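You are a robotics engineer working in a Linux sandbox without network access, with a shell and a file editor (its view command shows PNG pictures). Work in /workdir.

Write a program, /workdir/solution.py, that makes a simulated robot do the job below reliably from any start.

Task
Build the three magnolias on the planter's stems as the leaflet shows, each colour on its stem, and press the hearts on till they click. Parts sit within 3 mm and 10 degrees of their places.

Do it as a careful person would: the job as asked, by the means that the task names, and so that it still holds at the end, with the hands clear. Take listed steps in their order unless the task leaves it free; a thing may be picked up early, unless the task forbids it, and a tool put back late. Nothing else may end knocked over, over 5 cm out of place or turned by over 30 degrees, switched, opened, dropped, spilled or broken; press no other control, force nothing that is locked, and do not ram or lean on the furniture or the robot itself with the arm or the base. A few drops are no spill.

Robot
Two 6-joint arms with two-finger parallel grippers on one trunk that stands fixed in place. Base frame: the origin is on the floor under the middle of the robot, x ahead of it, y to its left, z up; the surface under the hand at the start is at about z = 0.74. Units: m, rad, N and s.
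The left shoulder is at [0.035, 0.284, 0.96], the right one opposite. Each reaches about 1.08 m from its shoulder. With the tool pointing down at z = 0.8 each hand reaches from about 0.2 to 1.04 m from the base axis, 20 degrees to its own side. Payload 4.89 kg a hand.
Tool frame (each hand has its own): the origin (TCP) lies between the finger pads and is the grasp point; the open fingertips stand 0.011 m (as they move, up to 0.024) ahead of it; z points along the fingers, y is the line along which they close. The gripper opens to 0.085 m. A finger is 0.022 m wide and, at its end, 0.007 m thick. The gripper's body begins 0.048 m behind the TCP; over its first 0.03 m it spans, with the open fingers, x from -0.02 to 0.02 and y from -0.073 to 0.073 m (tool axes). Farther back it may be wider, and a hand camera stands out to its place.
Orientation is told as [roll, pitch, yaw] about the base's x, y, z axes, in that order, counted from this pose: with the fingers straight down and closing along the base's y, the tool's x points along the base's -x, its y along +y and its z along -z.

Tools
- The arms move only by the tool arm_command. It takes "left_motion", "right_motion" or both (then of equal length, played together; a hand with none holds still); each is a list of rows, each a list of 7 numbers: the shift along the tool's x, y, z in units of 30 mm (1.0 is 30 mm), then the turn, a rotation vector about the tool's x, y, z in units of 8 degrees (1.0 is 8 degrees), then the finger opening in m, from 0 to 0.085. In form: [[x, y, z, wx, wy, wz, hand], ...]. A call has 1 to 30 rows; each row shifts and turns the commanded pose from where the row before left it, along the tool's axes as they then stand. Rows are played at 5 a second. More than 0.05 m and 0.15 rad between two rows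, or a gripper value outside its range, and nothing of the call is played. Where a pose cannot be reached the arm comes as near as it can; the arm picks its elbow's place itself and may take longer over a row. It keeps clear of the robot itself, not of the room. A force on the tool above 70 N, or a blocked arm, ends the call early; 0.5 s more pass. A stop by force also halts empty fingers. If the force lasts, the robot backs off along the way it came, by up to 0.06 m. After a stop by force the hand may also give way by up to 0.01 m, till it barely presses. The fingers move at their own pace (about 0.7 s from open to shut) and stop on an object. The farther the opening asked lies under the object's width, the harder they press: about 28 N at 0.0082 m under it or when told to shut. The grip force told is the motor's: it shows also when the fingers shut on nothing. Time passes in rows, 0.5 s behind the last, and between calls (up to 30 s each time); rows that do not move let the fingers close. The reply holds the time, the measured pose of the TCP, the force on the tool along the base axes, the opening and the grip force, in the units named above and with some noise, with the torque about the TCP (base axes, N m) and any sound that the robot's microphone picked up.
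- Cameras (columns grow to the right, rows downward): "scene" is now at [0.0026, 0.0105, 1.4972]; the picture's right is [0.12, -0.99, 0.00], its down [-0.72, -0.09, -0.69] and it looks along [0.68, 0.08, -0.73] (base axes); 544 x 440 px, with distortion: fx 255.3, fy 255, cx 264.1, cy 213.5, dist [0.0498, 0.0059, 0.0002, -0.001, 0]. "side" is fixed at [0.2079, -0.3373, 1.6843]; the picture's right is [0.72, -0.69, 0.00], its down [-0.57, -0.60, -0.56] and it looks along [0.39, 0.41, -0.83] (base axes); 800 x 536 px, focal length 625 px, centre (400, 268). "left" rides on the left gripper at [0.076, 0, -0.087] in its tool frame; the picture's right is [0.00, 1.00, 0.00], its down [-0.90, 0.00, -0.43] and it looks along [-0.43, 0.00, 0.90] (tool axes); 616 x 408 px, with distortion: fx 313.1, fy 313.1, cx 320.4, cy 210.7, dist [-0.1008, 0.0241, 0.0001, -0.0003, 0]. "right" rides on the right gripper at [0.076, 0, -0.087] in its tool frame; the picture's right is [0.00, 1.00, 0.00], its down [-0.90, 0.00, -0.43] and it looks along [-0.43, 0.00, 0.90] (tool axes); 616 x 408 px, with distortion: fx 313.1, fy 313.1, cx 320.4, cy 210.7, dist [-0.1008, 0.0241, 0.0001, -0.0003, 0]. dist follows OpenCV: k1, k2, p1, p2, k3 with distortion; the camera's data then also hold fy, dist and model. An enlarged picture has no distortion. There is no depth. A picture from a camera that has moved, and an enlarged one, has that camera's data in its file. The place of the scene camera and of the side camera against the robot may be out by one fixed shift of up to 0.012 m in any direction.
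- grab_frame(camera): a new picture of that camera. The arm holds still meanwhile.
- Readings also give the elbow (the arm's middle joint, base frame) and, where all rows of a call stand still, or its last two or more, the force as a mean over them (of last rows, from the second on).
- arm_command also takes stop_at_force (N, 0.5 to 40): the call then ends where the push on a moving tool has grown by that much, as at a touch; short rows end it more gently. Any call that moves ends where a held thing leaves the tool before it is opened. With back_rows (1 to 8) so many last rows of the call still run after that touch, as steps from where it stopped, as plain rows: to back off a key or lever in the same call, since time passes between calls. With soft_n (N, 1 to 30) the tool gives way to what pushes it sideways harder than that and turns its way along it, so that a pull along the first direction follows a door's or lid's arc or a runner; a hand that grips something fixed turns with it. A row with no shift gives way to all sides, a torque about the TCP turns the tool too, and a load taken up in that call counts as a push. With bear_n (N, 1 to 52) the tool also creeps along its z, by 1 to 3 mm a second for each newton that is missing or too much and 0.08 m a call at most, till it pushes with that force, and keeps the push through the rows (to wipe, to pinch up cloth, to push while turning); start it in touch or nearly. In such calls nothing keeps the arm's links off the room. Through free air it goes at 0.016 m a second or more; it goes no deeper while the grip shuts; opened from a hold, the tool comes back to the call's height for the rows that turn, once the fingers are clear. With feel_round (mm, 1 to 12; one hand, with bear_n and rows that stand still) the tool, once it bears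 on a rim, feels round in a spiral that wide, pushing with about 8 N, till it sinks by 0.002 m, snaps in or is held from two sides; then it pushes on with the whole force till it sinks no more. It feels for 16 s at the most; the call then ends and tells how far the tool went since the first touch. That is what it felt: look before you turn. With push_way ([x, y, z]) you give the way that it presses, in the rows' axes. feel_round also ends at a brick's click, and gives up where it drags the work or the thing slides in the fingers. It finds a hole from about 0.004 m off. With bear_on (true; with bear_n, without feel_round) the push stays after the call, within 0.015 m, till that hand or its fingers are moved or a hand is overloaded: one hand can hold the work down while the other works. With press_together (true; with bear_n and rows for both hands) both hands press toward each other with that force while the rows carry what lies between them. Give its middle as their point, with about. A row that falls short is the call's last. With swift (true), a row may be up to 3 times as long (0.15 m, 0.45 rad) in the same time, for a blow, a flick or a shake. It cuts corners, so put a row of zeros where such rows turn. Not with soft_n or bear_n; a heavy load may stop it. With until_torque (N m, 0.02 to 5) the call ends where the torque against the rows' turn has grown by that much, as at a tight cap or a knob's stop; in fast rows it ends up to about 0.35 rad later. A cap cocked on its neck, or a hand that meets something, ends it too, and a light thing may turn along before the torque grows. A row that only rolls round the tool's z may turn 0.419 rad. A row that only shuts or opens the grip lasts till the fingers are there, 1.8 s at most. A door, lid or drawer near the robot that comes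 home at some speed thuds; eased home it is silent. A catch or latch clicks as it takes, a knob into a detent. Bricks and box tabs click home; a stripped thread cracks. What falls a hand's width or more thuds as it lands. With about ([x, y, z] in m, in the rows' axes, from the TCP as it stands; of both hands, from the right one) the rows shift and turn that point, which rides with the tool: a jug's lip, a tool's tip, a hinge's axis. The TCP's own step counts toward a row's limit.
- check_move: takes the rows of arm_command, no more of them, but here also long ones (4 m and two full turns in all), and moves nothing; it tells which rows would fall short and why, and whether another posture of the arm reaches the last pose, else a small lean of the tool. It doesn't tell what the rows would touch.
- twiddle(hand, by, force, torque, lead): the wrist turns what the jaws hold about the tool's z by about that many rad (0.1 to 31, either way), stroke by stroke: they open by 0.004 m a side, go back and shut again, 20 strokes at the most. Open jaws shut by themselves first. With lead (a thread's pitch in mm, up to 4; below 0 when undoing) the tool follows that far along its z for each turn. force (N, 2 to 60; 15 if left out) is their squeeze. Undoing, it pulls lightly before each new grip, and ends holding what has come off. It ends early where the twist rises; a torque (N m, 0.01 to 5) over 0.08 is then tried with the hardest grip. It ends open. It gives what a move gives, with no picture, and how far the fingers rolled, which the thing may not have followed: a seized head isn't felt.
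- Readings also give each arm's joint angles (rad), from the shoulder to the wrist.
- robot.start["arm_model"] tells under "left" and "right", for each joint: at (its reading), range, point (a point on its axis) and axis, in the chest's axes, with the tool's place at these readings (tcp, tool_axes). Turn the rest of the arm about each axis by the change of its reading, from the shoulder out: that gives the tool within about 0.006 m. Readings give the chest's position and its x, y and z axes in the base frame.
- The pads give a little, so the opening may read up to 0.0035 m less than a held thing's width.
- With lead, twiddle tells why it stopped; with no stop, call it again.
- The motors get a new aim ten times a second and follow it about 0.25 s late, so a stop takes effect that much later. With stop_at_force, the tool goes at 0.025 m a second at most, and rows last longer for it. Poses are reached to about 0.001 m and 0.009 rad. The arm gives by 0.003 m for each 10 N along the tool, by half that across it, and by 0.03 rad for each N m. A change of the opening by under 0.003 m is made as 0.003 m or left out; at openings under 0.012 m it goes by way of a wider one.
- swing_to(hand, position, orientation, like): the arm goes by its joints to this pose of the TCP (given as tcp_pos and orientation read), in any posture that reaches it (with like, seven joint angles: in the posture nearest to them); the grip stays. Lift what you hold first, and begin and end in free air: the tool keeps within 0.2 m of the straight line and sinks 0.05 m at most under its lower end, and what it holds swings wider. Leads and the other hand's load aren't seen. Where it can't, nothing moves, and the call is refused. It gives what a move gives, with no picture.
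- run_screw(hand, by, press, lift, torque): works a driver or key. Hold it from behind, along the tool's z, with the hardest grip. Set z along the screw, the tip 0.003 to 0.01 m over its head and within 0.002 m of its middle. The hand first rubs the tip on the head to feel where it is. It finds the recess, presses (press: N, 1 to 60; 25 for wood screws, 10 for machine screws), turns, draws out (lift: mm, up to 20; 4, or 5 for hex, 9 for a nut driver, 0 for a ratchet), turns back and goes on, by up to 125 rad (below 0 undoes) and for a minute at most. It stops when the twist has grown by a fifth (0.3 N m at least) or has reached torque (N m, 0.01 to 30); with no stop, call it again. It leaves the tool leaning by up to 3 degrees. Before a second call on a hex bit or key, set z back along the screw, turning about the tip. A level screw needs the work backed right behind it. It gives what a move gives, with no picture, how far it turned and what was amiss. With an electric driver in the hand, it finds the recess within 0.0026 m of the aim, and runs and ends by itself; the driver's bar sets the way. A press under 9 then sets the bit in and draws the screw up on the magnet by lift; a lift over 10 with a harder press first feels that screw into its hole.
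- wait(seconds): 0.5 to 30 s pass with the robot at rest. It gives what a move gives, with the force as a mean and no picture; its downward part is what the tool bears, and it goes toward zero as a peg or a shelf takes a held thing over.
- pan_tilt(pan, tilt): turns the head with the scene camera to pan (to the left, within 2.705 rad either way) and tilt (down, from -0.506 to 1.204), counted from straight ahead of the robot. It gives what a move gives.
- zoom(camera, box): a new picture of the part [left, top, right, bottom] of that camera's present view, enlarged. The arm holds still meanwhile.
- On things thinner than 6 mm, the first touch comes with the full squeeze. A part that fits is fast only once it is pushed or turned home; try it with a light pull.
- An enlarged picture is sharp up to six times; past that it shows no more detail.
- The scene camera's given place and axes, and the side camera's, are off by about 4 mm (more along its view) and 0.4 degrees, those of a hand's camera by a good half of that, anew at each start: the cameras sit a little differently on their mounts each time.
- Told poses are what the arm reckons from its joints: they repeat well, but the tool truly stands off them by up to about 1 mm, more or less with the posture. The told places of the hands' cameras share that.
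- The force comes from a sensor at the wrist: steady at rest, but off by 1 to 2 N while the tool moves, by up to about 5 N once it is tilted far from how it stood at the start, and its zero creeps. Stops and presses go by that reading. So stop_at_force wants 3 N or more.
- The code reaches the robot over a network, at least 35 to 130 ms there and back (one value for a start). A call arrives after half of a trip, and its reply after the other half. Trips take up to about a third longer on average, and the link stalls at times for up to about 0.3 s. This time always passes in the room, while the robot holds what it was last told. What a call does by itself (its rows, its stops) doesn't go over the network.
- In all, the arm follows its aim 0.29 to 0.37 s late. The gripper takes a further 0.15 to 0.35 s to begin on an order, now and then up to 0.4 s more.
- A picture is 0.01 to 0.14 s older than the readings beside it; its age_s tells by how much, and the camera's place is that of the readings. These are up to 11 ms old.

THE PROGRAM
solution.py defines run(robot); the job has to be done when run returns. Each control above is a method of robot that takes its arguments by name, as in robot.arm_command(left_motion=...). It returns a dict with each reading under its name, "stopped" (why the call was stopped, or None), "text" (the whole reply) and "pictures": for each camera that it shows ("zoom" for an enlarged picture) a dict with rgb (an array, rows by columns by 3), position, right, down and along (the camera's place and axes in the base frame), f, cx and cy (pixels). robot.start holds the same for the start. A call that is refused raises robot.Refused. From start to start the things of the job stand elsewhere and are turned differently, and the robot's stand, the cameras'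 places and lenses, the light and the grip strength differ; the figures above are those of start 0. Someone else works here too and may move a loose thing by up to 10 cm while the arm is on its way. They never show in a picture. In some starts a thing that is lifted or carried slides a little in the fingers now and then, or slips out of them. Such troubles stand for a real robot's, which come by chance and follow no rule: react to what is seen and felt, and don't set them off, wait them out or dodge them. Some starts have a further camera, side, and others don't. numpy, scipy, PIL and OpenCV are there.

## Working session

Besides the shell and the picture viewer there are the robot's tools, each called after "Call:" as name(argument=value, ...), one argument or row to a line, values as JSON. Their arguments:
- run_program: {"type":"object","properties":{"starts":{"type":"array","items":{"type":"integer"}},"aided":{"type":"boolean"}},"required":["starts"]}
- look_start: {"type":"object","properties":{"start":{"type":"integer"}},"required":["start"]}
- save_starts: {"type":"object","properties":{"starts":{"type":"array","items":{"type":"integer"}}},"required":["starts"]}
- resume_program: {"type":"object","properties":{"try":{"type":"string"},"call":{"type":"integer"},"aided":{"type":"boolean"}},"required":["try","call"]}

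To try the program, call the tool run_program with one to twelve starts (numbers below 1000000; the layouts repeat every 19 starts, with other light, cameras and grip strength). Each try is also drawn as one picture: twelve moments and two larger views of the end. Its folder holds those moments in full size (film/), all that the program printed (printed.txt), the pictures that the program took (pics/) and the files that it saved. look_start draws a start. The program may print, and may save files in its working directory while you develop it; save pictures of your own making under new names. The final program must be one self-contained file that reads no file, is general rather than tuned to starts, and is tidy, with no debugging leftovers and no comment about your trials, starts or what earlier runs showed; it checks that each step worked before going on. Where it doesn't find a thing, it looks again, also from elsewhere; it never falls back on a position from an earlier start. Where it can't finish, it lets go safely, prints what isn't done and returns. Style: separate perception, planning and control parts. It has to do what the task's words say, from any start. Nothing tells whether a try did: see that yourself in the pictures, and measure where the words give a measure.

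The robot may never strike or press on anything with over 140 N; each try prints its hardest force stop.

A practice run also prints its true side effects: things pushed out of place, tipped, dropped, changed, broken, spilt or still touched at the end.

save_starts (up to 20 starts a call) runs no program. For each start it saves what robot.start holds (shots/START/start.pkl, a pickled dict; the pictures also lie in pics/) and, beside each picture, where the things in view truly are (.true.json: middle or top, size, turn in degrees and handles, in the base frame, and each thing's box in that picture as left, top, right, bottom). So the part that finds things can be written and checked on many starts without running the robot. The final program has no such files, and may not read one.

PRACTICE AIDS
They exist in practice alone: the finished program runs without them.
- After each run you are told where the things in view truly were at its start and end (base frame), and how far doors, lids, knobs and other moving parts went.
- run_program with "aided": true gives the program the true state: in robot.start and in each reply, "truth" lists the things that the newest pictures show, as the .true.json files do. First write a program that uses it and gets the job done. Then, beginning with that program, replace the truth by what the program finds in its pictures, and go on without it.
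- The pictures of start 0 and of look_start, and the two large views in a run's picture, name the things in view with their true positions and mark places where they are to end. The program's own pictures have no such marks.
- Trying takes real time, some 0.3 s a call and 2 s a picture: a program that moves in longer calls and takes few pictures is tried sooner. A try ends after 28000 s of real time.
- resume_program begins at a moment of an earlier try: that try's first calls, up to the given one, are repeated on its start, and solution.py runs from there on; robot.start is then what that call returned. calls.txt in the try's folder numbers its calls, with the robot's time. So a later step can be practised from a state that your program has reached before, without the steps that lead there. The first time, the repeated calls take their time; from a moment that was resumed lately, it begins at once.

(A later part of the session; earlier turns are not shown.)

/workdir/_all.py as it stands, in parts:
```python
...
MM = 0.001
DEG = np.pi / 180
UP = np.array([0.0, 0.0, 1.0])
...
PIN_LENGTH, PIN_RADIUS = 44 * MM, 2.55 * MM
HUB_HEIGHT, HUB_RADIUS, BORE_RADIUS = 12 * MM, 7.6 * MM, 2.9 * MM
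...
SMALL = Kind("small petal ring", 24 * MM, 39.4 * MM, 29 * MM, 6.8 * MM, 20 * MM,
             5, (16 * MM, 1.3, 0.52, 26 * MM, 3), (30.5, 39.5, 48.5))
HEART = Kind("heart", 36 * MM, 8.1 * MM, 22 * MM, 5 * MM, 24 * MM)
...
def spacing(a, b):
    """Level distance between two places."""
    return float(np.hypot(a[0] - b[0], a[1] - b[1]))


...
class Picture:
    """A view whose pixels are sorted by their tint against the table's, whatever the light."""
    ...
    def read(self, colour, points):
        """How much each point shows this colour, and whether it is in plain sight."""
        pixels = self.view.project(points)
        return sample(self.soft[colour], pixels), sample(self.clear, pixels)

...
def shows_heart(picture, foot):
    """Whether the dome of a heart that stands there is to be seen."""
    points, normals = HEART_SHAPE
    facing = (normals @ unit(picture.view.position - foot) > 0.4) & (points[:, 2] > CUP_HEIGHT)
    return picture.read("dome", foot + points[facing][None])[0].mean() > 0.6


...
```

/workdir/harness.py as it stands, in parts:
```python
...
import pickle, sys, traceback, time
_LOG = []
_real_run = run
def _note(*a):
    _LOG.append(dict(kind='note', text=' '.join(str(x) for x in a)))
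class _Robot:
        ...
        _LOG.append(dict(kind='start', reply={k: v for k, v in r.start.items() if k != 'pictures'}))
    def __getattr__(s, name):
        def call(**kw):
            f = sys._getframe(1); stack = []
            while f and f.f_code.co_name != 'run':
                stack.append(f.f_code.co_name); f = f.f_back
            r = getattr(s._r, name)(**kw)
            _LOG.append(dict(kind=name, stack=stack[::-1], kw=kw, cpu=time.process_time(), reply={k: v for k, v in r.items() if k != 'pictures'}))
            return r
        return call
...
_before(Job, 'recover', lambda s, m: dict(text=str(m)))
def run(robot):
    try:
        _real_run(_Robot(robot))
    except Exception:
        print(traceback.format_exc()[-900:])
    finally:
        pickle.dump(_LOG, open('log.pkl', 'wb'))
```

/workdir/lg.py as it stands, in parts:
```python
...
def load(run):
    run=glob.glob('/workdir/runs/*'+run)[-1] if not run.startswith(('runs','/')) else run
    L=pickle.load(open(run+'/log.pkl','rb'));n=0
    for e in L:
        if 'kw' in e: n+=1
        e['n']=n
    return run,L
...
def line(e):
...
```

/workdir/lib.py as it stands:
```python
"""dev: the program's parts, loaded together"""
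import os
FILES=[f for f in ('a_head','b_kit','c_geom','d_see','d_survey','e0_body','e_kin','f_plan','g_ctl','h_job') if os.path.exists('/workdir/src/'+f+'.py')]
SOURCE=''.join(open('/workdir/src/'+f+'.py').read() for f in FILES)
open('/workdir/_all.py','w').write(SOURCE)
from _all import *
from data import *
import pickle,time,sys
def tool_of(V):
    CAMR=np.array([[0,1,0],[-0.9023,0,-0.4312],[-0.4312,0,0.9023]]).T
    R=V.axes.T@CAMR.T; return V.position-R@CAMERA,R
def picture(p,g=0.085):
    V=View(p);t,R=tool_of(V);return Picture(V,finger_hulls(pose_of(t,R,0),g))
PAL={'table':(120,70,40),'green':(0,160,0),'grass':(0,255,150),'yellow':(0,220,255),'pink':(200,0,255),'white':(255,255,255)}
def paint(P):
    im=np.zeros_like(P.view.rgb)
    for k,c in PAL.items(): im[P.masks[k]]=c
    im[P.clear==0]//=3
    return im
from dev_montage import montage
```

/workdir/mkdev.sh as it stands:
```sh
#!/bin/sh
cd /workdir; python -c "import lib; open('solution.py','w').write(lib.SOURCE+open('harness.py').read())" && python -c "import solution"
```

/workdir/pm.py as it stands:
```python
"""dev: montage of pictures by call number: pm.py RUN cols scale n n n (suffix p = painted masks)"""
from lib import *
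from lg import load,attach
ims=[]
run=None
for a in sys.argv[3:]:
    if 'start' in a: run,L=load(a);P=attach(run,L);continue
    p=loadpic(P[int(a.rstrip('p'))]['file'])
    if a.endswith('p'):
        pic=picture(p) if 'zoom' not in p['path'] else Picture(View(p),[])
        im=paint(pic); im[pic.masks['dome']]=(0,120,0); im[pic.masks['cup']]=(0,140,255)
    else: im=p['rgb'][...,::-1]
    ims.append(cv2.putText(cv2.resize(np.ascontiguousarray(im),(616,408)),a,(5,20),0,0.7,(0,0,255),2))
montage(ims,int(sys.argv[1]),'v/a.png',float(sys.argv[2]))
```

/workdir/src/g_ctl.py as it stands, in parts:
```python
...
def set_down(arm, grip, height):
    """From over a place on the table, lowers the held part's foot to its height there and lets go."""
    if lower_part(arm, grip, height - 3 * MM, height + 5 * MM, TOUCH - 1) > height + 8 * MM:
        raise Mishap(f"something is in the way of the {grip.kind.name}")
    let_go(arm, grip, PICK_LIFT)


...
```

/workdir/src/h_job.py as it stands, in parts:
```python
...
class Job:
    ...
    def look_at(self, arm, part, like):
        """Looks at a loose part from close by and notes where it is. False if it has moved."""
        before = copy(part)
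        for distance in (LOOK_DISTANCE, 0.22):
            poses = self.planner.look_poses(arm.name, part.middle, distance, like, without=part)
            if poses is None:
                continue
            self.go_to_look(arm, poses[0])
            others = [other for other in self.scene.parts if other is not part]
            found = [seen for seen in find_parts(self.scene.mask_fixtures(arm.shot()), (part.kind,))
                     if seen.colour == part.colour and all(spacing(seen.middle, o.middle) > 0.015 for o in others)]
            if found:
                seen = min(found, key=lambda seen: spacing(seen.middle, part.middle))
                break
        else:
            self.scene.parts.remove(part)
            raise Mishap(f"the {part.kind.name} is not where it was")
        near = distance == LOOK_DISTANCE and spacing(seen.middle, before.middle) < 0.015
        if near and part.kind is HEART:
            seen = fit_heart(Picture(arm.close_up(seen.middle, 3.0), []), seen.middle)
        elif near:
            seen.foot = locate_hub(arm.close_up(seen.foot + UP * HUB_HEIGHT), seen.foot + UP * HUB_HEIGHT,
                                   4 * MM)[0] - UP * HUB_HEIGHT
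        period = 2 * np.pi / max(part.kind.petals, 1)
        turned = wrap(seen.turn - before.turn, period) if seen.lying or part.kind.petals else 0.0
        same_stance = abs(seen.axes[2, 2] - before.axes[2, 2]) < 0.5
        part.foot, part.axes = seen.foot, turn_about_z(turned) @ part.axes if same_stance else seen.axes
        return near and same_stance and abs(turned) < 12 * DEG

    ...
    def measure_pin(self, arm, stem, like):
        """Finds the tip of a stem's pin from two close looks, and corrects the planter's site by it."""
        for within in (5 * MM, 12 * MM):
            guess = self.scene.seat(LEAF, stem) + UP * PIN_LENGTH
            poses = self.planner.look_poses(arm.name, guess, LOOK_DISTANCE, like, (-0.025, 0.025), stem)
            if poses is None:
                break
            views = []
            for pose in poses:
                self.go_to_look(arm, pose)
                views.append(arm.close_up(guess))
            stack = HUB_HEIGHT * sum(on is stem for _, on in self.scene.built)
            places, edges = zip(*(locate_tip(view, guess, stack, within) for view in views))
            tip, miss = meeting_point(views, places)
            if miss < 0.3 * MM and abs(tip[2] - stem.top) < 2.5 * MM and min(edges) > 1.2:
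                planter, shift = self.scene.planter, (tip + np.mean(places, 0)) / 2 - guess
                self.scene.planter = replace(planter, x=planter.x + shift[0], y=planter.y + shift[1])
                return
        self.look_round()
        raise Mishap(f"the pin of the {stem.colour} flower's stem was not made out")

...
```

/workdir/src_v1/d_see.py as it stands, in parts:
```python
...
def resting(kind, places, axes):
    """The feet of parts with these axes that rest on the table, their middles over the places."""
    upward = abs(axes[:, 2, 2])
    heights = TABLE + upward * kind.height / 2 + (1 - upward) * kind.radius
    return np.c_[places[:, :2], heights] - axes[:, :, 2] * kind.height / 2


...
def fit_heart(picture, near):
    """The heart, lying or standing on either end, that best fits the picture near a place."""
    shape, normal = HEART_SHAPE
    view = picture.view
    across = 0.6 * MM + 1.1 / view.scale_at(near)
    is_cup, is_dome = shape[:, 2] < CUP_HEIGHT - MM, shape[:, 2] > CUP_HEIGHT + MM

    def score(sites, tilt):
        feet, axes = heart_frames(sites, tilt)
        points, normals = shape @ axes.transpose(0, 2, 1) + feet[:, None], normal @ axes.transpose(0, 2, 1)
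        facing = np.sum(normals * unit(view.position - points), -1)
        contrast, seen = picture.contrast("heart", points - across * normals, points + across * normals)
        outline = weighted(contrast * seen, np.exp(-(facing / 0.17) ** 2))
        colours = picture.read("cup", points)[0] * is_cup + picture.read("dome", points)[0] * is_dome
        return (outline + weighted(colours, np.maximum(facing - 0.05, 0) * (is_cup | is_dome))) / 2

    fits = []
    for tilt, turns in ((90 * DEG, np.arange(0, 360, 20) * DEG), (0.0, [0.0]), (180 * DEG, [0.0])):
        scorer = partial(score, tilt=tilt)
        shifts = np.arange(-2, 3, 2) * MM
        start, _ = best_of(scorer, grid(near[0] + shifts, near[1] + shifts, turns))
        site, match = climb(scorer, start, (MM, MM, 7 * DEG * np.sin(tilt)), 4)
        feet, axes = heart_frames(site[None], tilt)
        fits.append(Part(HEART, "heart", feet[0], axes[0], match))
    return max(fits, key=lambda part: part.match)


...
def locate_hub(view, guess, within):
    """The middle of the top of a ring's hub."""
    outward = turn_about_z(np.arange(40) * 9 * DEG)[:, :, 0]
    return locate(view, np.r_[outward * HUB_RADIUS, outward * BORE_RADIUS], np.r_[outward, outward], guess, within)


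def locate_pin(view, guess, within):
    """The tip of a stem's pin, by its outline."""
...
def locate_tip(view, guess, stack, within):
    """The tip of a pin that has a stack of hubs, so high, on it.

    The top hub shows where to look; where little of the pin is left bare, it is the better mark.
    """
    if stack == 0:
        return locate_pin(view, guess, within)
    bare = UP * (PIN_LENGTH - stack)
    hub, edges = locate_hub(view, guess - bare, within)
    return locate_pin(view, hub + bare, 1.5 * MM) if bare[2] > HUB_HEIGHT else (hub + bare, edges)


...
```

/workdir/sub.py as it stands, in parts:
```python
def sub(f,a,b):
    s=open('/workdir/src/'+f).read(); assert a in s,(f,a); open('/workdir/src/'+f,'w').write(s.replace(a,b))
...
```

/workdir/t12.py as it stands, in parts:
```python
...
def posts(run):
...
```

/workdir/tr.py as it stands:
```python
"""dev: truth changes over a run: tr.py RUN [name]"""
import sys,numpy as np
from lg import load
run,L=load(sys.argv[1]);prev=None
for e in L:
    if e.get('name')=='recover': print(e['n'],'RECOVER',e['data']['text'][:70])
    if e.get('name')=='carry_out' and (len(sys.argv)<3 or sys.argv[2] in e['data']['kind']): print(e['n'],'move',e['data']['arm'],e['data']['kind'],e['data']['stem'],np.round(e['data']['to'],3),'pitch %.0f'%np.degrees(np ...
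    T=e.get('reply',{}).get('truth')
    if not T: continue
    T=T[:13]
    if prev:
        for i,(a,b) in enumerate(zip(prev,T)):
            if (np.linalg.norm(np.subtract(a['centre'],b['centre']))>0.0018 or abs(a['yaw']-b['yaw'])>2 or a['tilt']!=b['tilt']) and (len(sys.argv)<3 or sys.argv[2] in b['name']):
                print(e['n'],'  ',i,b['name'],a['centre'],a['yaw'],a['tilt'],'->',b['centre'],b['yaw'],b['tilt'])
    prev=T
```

View /workdir/v/a.png

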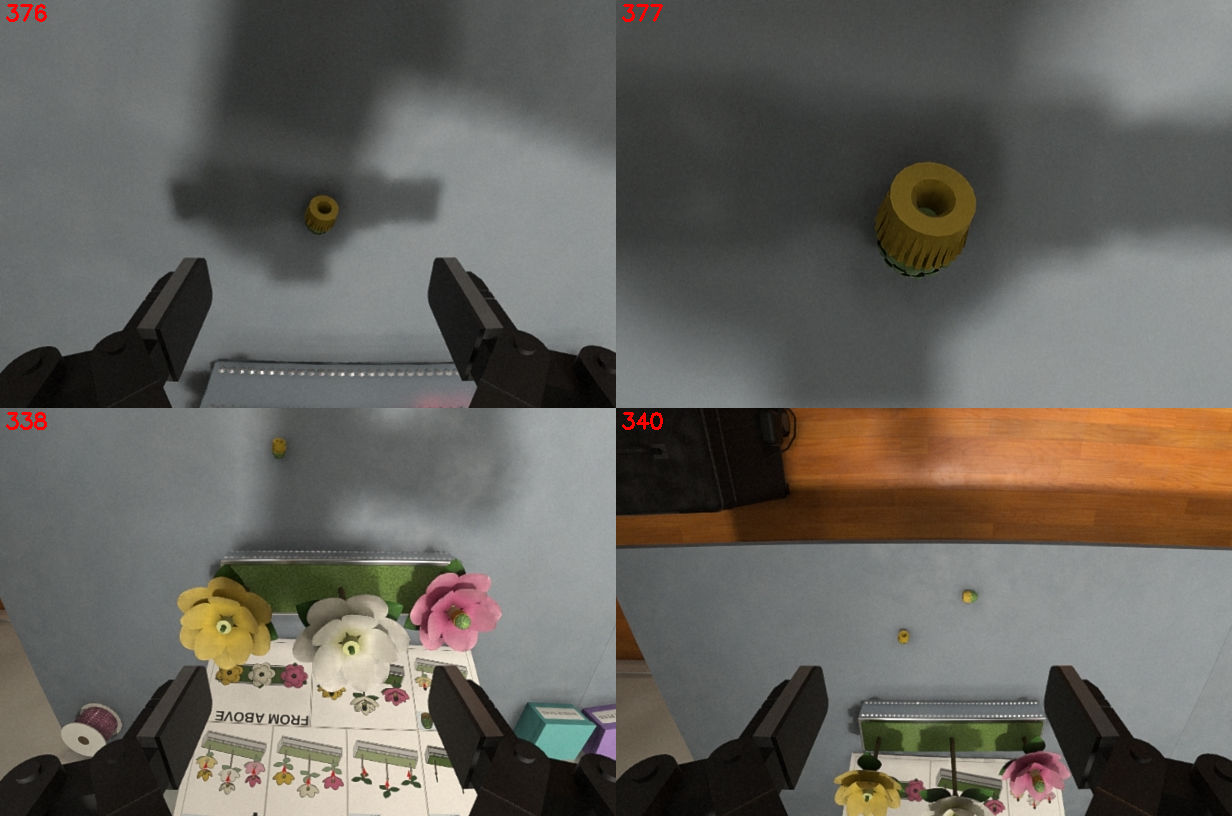

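```bash
cd /workdir && python slides.py '012*' '013*' 2>&1 | tail -20; python tr.py 013_start48 | sed -n '/^12[0-9]/,/^14[0-9]/p' | head -20; for s in 44 45; do python - <<E
from lg import *
run,L=load('013_start$s')
n=[e['n'] for e in L if e.get('name')=='recover'][0]
for e in L:
    if n-26<=e['n']<=n+8 and e['kind']=='spy' or n-26<=e['n']<=n+8 and e['kind']=='zoom': print(line(e)[:170])
E
done; python tr.py 012_start38 heart | grep -B1 -A1 RECOVER
```

```text
013_start45 336 travel flower heart [-2.4  0.4 -0.5] yaw 0 tilt 90 1 gap 0.0156 0.0156
013_start45 15 carries
013_start46 285 rise flower heart [-0.1 -0.  -0. ] yaw 0 tilt 0 0 gap 0.0155 0.016
013_start46 16 carries
013_start47 19 carries
013_start48 132 travel large petal  [ 30.6  57.2 182.6] yaw -22 tilt 0 0 gap 0.0148 0.0
013_start48 160 travel large petal  [ 0.9  1.7 -2. ] yaw -3 tilt 0 1 gap 0.014 0.014
013_start48 182 travel large petal  [ 0.4  0.1 -0. ] yaw 4 tilt 0 0 gap 0.0148 0.0148
013_start48 203 travel small petal  [ 2.3  0.3 -0.6] yaw 0 tilt 0 1 gap 0.0148 0.0148
013_start48 324 travel flower heart [-17.8  35.7  49.7] yaw 0 tilt 90 122 gap 0.0156 0.0
013_start48 348 travel flower heart [-0.2  0.7  2.1] yaw 0 tilt 90 1 gap 0.0156 0.0156
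013_start48 382 travel flower heart [ 1.  -0.1  0.4] yaw 0 tilt 111 157 gap 0.0148 0.0148
013_start48 388 travel flower heart [ 0.5 -1.   1. ] yaw 0 tilt 157 154 gap 0.0148 0.0148
013_start48 18 carries
013_start49 82 travel leaf trio [-0.2 -0.2 -0.1] yaw 4 tilt 0 0 gap 0.0148 0.0148
013_start49 141 travel large petal  [-0.6  1.  -0.3] yaw -4 tilt 0 0 gap 0.0148 0.0148
013_start49 370 rise flower heart [0. 0. 0.] yaw 0 tilt 0 0 gap 0.0151 0.0155
013_start49 18 carries
013_start50 18 carries
013_start57 16 carries
120 move left large petal ring 1 [0.86  0.208 0.922] pitch 0
131    5 large petal ring [0.697, 0.447, 0.751] 11.0 0 -> [0.697, 0.446, 0.796] 11.0 0
132    5 large petal ring [0.697, 0.446, 0.796] 11.0 0 -> [0.73, 0.358, 0.751] -32.0 0
132 RECOVER the left arm was stopped: stopped in row 5 (left hand): the held thing
148 move left large petal ring 1 [0.859 0.207 0.922] pitch 0
144 t=0 settle.inspect.close_up
     *carry_out arm=right stem=0 to=[0.7381 0.1845 0.852 ] pick=[ 0.5292 -0.3894  0.7706 -0.0199 -0.1028 -0.1916] put=[ 0.7375  0.1836  0.8826  0.0839 -0.0627  0.9289] ki
148 t=0 carry_out.measure_pin.close_up
150 t=0 carry_out.measure_pin.close_up
     *locate_hub place=[0.7366 0.1842 0.852 ] edges=1.438 guess=[0.7381 0.1845 0.852 ]
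     *locate_pin place=[0.7349 0.1828 0.884 ] edges=1.037 guess=[0.7366 0.1842 0.884 ]
     *locate_hub place=[0.7367 0.1843 0.852 ] edges=1.502 guess=[0.7381 0.1845 0.852 ]
     *locate_pin place=[0.7371 0.1842 0.884 ] edges=1.692 guess=[0.7367 0.1843 0.884 ]
     *meeting_point tip=[0.7369 0.1846 0.8815] miss=0.001062
152 t=0 carry_out.measure_pin.close_up
154 t=0 carry_out.measure_pin.close_up
     *locate_hub place=[0.7365 0.1843 0.852 ] edges=1.45 guess=[0.7381 0.1845 0.852 ]
     *locate_pin place=[0.7349 0.1828 0.884 ] edges=1.085 guess=[0.7365 0.1843 0.884 ]
     *locate_hub place=[0.7367 0.1839 0.852 ] edges=1.492 guess=[0.7381 0.1845 0.852 ]
     *locate_pin place=[0.7371 0.1837 0.884 ] edges=1.666 guess=[0.7367 0.1839 0.884 ]
     *meeting_point tip=[0.7373 0.1849 0.8805] miss=0.0009169
     *take_stock planter=[ 0.7375  0.0594 -1.5707] leaflet=[ 0.8659  0.1263 -1.5468] parts=list9
     *recover text=the pin of the pink flower's stem was not made out
     *carry_out arm=right stem=0 to=[0.7375 0.1844 0.852 ] pick=[ 0.5299 -0.3908  0.7706 -0.0198 -0.1028 -0.1901] put=[ 0.7369  0.1836  0.8826  0.0839 -0.0627  0.9292] ki
170 t=0 carry_out.measure_pin.close_up
172 t=0 carry_out.measure_pin.close_up
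     *locate_hub place=[0.7366 0.1844 0.852 ] edges=1.396 guess=[0.7375 0.1844 0.852 ]
     *locate_pin place=[0.7349 0.1829 0.884 ] edges=1.139 guess=[0.7366 0.1844 0.884 ]
     *locate_hub place=[0.7365 0.1846 0.852 ] edges=1.508 guess=[0.7375 0.1844 0.852 ]
     *locate_pin place=[0.7369 0.1844 0.884 ] edges=1.727 guess=[0.7365 0.1846 0.884 ]
     *meeting_point tip=[0.7367 0.1846 0.882 ] miss=0.001068
174 t=0 carry_out.measure_pin.close_up
147 t=0 settle.inspect.close_up
     *carry_out arm=left stem=2 to=[0.7076 0.0628 0.882 ] pick=[ 0.677   0.4947  0.7698  0.     -0.      0.2564] put=[ 0.7076  0.0628  0.9118  0.     -0.     -0.1473] kin
149 t=0 carry_out.measure_pin.close_up
151 t=0 carry_out.measure_pin.close_up
     *locate_hub place=[0.7083 0.0627 0.882 ] edges=1.288 guess=[0.7076 0.0628 0.882 ]
     *locate_pin place=[0.7075 0.0633 0.914 ] edges=2.426 guess=[0.7083 0.0627 0.914 ]
     *locate_hub place=[0.7087 0.0629 0.882 ] edges=1.629 guess=[0.7076 0.0628 0.882 ]
     *locate_pin place=[0.7083 0.0632 0.914 ] edges=1.827 guess=[0.7087 0.0629 0.914 ]
     *meeting_point tip=[0.7078 0.0632 0.9141] miss=0.0003681
153 t=0 carry_out.measure_pin.close_up
155 t=0 carry_out.measure_pin.close_up
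     *locate_hub place=[0.7083 0.0626 0.882 ] edges=1.314 guess=[0.7076 0.0628 0.882 ]
     *locate_pin place=[0.7076 0.0631 0.914 ] edges=2.576 guess=[0.7083 0.0626 0.914 ]
     *locate_hub place=[0.7088 0.0626 0.882 ] edges=1.59 guess=[0.7076 0.0628 0.882 ]
     *locate_pin place=[0.7084 0.0629 0.914 ] edges=1.902 guess=[0.7088 0.0626 0.914 ]
     *meeting_point tip=[0.7081 0.063  0.9137] miss=0.0003705
     *take_stock planter=[ 0.5832  0.0777 -0.1194] leaflet=[ 0.8342  0.1408 -1.6122] parts=list7
     *recover text=the pin of the yellow flower's stem was not made out
     *carry_out arm=left stem=2 to=[0.7073 0.0628 0.882 ] pick=[ 0.6745  0.4946  0.7698  0.     -0.      0.2621] put=[ 0.7073  0.0628  0.9118  0.     -0.     -0.1474] kin
172 t=0 carry_out.measure_pin.close_up
174 t=0 carry_out.measure_pin.close_up
     *locate_hub place=[0.7082 0.0624 0.882 ] edges=1.304 guess=[0.7073 0.0628 0.882 ]
     *locate_pin place=[0.7075 0.0629 0.914 ] edges=2.48 guess=[0.7082 0.0624 0.914 ]
     *locate_hub place=[0.7084 0.0625 0.882 ] edges=1.568 guess=[0.7073 0.0628 0.882 ]
     *locate_pin place=[0.708  0.0628 0.914 ] edges=1.828 guess=[0.7084 0.0625 0.914 ]
     *meeting_point tip=[0.7077 0.0628 0.914 ] miss=0.0002445
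177 t=0 g.look_at.close_up
     *locate_hub place=[0.6752 0.4932 0.752 ] edges=2.609 guess=[0.6738 0.4926 0.752 ]
     *look_at ok=True kind=large petal ring colour=yellow foot=[0.6752 0.4932 0.74  ] axes=z[0. 0. 1.]x37 match=0.9423
46 RECOVER the left arm was stopped: stopped in row 3 (left hand): the held thing
152 RECOVER the part has left the fingers
314 move right heart None [0.53 0.17 0.74] pitch 38
--
374    11 flower heart [0.528, 0.1, 0.793] 157.0 90 -> [0.498, 0.164, 0.752] -80.0 176
374 RECOVER the right arm was stopped: stopped in row 20 (right hand): the held th
375    11 flower heart [0.498, 0.164, 0.752] -80.0 176 -> [0.499, 0.165, 0.751] -79.0 180
--
422 move left heart None [0.53 0.07 0.74] pitch 38
426 RECOVER the heart is not where it was
440 move left heart None [0.53 0.07 0.74] pitch 38
444 RECOVER the heart is not where it was
472 move right heart None [0.52  0.089 0.748] pitch 0
477 RECOVER the heart is not where it was
490 move right heart None [0.53 0.07 0.74] pitch 52
495 RECOVER the heart is not where it was
```

```bash
cd /workdir && python pm.py 2 1.0 013_start44 148 150 013_start45 149 151
```

```text
(no output)
```

View /workdir/v/a.png

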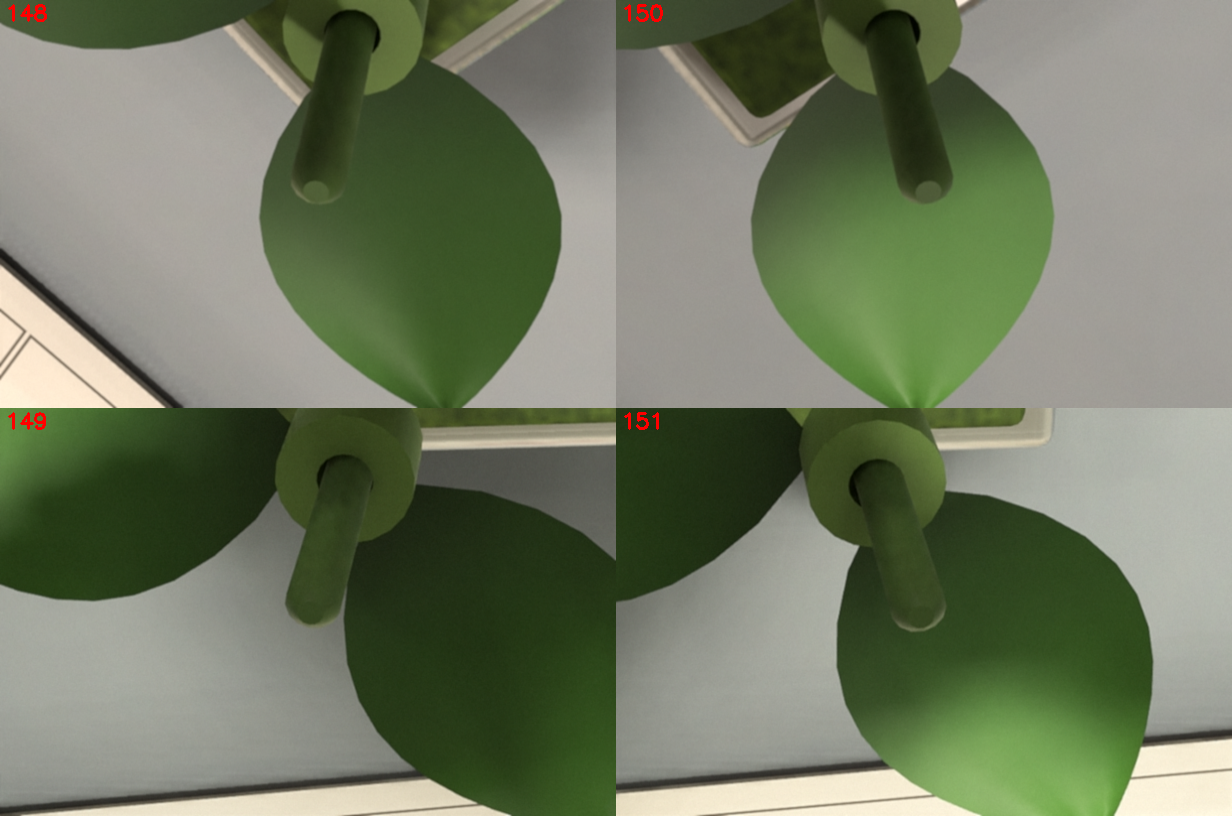

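```bash
cd /workdir && cat sub.py lib.py && python - <<'E'
from sub import *
sub('src/d_see.py','''    The top hub shows where to look; where little of the pin is left bare, it is the better mark.
    """
    if stack == 0:
        return locate_pin(view, guess, within)
    bare = UP * (PIN_LENGTH - stack)
    hub, edges = locate_hub(view, guess - bare, within)
    return locate_pin(view, hub + bare, 1.5 * MM) if bare[2] > HUB_HEIGHT else (hub + bare, edges)
''','''    The top hub shows where to look, and stands in for a pin that is short or hard to see.
    """
    if stack == 0:
        return locate_pin(view, guess, within)
    bare = UP * (PIN_LENGTH - stack)
    hub, hub_edges = locate_hub(view, guess - bare, within)
    pin, pin_edges = locate_pin(view, hub + bare, 1.5 * MM)
    plain = bare[2] > HUB_HEIGHT and pin_edges > 1.3 and spacing(pin, hub) < 1.4 * MM
    return (pin, pin_edges) if plain else (hub + bare, hub_edges)
''')
sub('src/h_job.py','if miss < 0.3 * MM and abs(tip[2] - stem.top) < 2.5 * MM and min(edges) > 1.2:','if miss < 0.6 * MM and abs(tip[2] - stem.top) < 2.5 * MM and min(edges) > 1.15:')
E
grep -n "CUP_HEIGHT\|resting(" src/*
```

```text
def sub(f,a,b):
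    s=open('/workdir/src/'+f).read(); assert a in s,(f,a); open('/workdir/src/'+f,'w').write(s.replace(a,b))
def cut(f,a,b,new):
    s=open('/workdir/src/'+f).read(); i=s.index(a); j=s.index(b,i) if b else len(s); open('/workdir/src/'+f,'w').write(s[:i]+new+s[j:])
"""dev: the program's parts, loaded together"""
import os
FILES=[f for f in ('a_head','b_kit','c_geom','d_see','d_survey','e0_body','e_kin','f_plan','g_ctl','h_job') if os.path.exists('/workdir/src/'+f+'.py')]
SOURCE=''.join(open('/workdir/src/'+f+'.py').read() for f in FILES)
open('/workdir/_all.py','w').write(SOURCE)
from _all import *
from data import *
import pickle,time,sys
def tool_of(V):
    CAMR=np.array([[0,1,0],[-0.9023,0,-0.4312],[-0.4312,0,0.9023]]).T
    R=V.axes.T@CAMR.T; return V.position-R@CAMERA,R
def picture(p,g=0.085):
    V=View(p);t,R=tool_of(V);return Picture(V,finger_hulls(pose_of(t,R,0),g))
PAL={'table':(120,70,40),'green':(0,160,0),'grass':(0,255,150),'yellow':(0,220,255),'pink':(200,0,255),'white':(255,255,255)}
def paint(P):
    im=np.zeros_like(P.view.rgb)
    for k,c in PAL.items(): im[P.masks[k]]=c
    im[P.clear==0]//=3
    return im
from dev_montage import montage
src/b_kit.py:15:CUP_HEIGHT = 11.5 * MM
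src/d_see.py:154:def resting(kind, places, axes):
src/d_see.py:164:    return resting(HEART, sites, axes), axes
src/d_see.py:172:    is_cup, is_dome = shape[:, 2] < CUP_HEIGHT - MM, shape[:, 2] > CUP_HEIGHT + MM
src/d_see.py:197:    facing = (normals @ unit(picture.view.position - foot) > 0.4) & (points[:, 2] > CUP_HEIGHT)
src/f_plan.py:116:    return list(zip(resting(part.kind, np.tile(place, (12, 1)), axes), axes))Traceback (most recent call last):
  File "<stdin>", line 2, in <module>
  File "/workdir/sub.py", line 2, in sub
    s=open('/workdir/src/'+f).read(); assert a in s,(f,a); open('/workdir/src/'+f,'w').write(s.replace(a,b))
      ~~~~^^^^^^^^^^^^^^^^^^^
FileNotFoundError: [Errno 2] No such file or directory: '/workdir/src/src/d_see.py'
```

```bash
cd /workdir && python - <<'E'
from sub import *
sub('d_see.py','''    The top hub shows where to look; where little of the pin is left bare, it is the better mark.
    """
    if stack == 0:
        return locate_pin(view, guess, within)
    bare = UP * (PIN_LENGTH - stack)
    hub, edges = locate_hub(view, guess - bare, within)
    return locate_pin(view, hub + bare, 1.5 * MM) if bare[2] > HUB_HEIGHT else (hub + bare, edges)
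''','''    The top hub shows where to look, and stands in for a pin that is short or hard to see.
    """
    if stack == 0:
        return locate_pin(view, guess, within)
    bare = UP * (PIN_LENGTH - stack)
    hub, hub_edges = locate_hub(view, guess - bare, within)
    pin, pin_edges = locate_pin(view, hub + bare, 1.5 * MM)
    plain = bare[2] > HUB_HEIGHT and pin_edges > 1.3 and spacing(pin, hub) < 1.4 * MM
    return (pin, pin_edges) if plain else (hub + bare, hub_edges)
''')
sub('h_job.py','if miss < 0.3 * MM and abs(tip[2] - stem.top) < 2.5 * MM and min(edges) > 1.2:','if miss < 0.6 * MM and abs(tip[2] - stem.top) < 2.5 * MM and min(edges) > 1.15:')
sub('h_job.py','before.axes[2, 2]) < 0.5','before.axes[2, 2]) < 0.3')
sub('d_see.py','upward = abs(axes[:, 2, 2])','upward = axes[:, 2, 2] ** 4')
sub('d_see.py','''"""The heart, lying or standing on either end, that best fits the picture near a place."""''','''"""The heart, in any of the stances that it can rest in, that best fits the picture near a place."""''')
sub('d_see.py','''    for tilt, turns in ((90 * DEG, np.arange(0, 360, 20) * DEG), (0.0, [0.0]), (180 * DEG, [0.0])):
        scorer = partial(score, tilt=tilt)
''','''    for tilt in HEART_STANCES:
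        scorer = partial(score, tilt=tilt)
        turns = np.arange(0, 360 if np.sin(tilt) > 0.1 else 1, 20) * DEG
''')
sub('b_kit.py','CUP_HEIGHT = 11.5 * MM\n','CUP_HEIGHT = 11.5 * MM\nHEART_STANCES = np.array([0, 90, 122, 180]) * DEG     # on its foot, its side, its dome\'s flank, its head\n')
sub('g_ctl.py','TOUCH - 1) > height + 8 * MM:','TOUCH - 1) > height + 15 * MM:')
E
cat t14.py
```

```text
"""dev: heart detection on all whole pictures and close-ups of look_at"""
from lib import *
from lg import load,attach
from t12 import posts
import glob
res={};fails=[]
for run in sorted(sum((glob.glob('/workdir/runs/'+a) for a in sys.argv[1:]),[])):
    print(run[-7:],[bool(shows_heart(Picture(V,[]),foot+UP*(0.036-kind.seat))) for n,kind,stem,foot,t,V in posts(run) if kind in(HEART,SMALL)])
    run,L=load(run);P=attach(run,L);errs={}
    for e in L:
        if e['kind']=='arm_command': last=e; arm='left' if 'left_motion' in e['kw'] else 'right'
        if e.get('name')=='camera_error' and e['data']['misfit']<4e-4: errs[arm]=errs.get(arm,0)+e['data']['error']
        if e.get('name')=='carry_out': co=e['data']
        if 'file' in e and (('look_at' in e['stack'] and 'carry_out' in e['stack'] and co['kind']=='heart') or 'survey' in e['stack']):
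            R=Rotation.from_euler('xyz',last['reply'][arm+'_orientation']).as_matrix()@FINGERS_DOWN
            p=loadpic(e['file']);p['position']=p['position']+R@errs.get(arm,np.zeros(3))
            pic=Picture(View(p),[]) if e['kind']=='zoom' else picture(p)
            for t in e['reply']['truth']:
                c=np.array(t['centre'])
                if 'heart' not in t['name'] or c[2]>0.76 or not pic.view.inside(pic.view.project(c),25) or pic.read('table',c[None,None])[1].min()<1 or pic.view.ray(pic.view.project(c))[2]>-0.6: continue
                f=fit_heart(pic,c+(0.002,-0.001,0));st=round(t['tilt']/90)
                got=0 if f.upright else 2 if f.upside_down else 1
                key=('survey' if 'survey' in e['stack'] else e['kind'],st)
                res.setdefault(key,[]).append((f.match,spacing(f.middle,c)*1e3,got==st))
                if got!=st or f.match<0.72: fails.append((run[-7:],e['n'],key,got,round(f.match,2)))
for k,v in sorted(res.items()):
    v=np.array(v);print(k,len(v),'match',np.percentile(v[:,0],[0,10,50]).round(2),'err',np.percentile(v[:,1],[50,90,100]).round(1),'ok',v[:,2].mean().round(2))
print(fails)
```

```bash
cd /workdir && python - <<'E'
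s=open('t14.py').read()
s=s.replace("from t12 import posts\n","").replace("""    print(run[-7:],[bool(shows_heart(Picture(V,[]),foot+UP*(0.036-kind.seat))) for n,kind,stem,foot,t,V in posts(run) if kind in(HEART,SMALL)])\n""","")
s=s.replace("st=round(t['tilt']/90)","st=int(np.argmin(abs(HEART_STANCES/DEG-t['tilt'])))").replace("got=0 if f.upright else 2 if f.upside_down else 1","got=int(np.argmin(abs(np.cos(HEART_STANCES)-f.axes[2,2])))")
open('t14.py','w').write(s)
E
time python t14.py '013*' 012_start38
```

```text
('grab_frame', 0) 25 match [0.94 0.94 0.95] err [0.9 1.5 2.2] ok 1.0
('grab_frame', 1) 66 match [0.88 0.91 0.96] err [0.9 1.5 2.8] ok 1.0
('grab_frame', 2) 2 match [0.86 0.87 0.91] err [1.7 2.  2. ] ok 1.0
('grab_frame', 3) 9 match [0.87 0.87 0.92] err [1.  1.4 1.7] ok 1.0
('survey', 1) 113 match [0.   0.83 0.87] err [2.5 4.7 7.3] ok 0.94
('survey', 2) 6 match [0.89 0.9  0.9 ] err [2.4 3.1 3.5] ok 1.0
('survey', 3) 21 match [0.79 0.82 0.87] err [2.1 5.1 5.2] ok 1.0
('zoom', 0) 25 match [0.94 0.95 0.96] err [0.8 1.3 2. ] ok 1.0
('zoom', 1) 41 match [0.89 0.94 0.98] err [0.9 1.4 1.9] ok 1.0
('zoom', 2) 1 match [0.97 0.97 0.97] err [1.8 1.8 1.8] ok 1.0
[('start44', 5, ('survey', 1), 2, 0.84), ('start45', 158, ('survey', 1), 2, 0.87), ('start45', 170, ('survey', 1), 0, 0.0), ('start46', 3, ('survey', 1), 1, 0.6), ('start47', 5, ('survey', 1), 2, 0.84), ('start47', 5, ('survey', 1), 2, 0.83), ('start47', 14, ('survey', 1), 1, 0.56), ('start50', 3, ('survey', 1), 2, 0.86), ('start50', 14, ('survey', 1), 1, 0.64), ('start57', 3, ('survey', 1), 2, 0.66)]
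real	1m24.875s
user	1m23.680s
sys	0m0.341s
```

```bash
cd /workdir && python - <<'E'
s=open('harness.py').read()
s=s.replace("""            r = getattr(s._r, name)(**kw)
""","""            r = s._call(name, kw, stack)
""")
s=s.replace("""    def __getattr__(s, name):
""","""        s._rng = np.random.default_rng(int(abs(r.start['left_tcp_pos'][0] * 1e4 + r.start['right_tcp_pos'][1] * 1e7)) + _SEED)
    def _call(s, name, kw, stack):
        if name == 'arm_command' and 'carry_to' in stack and 'move_alone' in stack and 'rest' not in stack and 'unload' not in stack and s._rng.random() < _DROP:
            key = [k for k in kw if k.endswith('motion')][0]; rows = [list(r) for r in kw[key]]
            k = int(len(rows) * s._rng.uniform(*_SPAN))
            rows = rows[:k + 3]
            for row in rows[k:]: row[6] = 0.04
            r = s._r.arm_command(**{key: rows})
            _LOG.append(dict(kind='arm_command', stack=['DROP'], kw={key: rows}, reply={k: v for k, v in r.items() if k != 'pictures'}))
            r = dict(s._r.arm_command(**{key: [[0] * 7] * 4})); r['stopped'] = 'the held thing left the tool (test)'
            _LOG.append(dict(kind='note', text='DROP %d/%d' % (k, len(kw[key])), truth=r.get('truth')))
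            return r
        return getattr(s._r, name)(**kw)
    def __getattr__(s, name):
""")
s=s.replace("_LOG = []\n","_LOG = []\n_DROP, _SPAN, _SEED = 0.0, (0, 1), 0\n#OPTIONS\n")
s=s.replace("def run(robot):\n    try:","""_print = print
def print(*a):
    _note(*a)
    if not (_DROP and str(a[0]).startswith('Trying')): _print(*a)
def run(robot):
    try:""")
open('harness.py','w').write(s)
open('mkdev.sh','w').write('''#!/bin/sh
cd /workdir; OPT="$1" python -c "import lib,os; open('solution.py','w').write(lib.SOURCE+open('harness.py').read().replace('#OPTIONS',os.environ['OPT']))" && python -c "import solution"
''')
E
./mkdev.sh "_DROP=0.3" && grep -n "_DROP" solution.py
```

```text
1764:_DROP, _SPAN, _SEED = 0.0, (0, 1), 0
1765:_DROP=0.3
1775:        if name == 'arm_command' and 'carry_to' in stack and 'move_alone' in stack and 'rest' not in stack and 'unload' not in stack and s._rng.random() < _DROP:
1824:    if not (_DROP and str(a[0]).startswith('Trying')): _print(*a)
```

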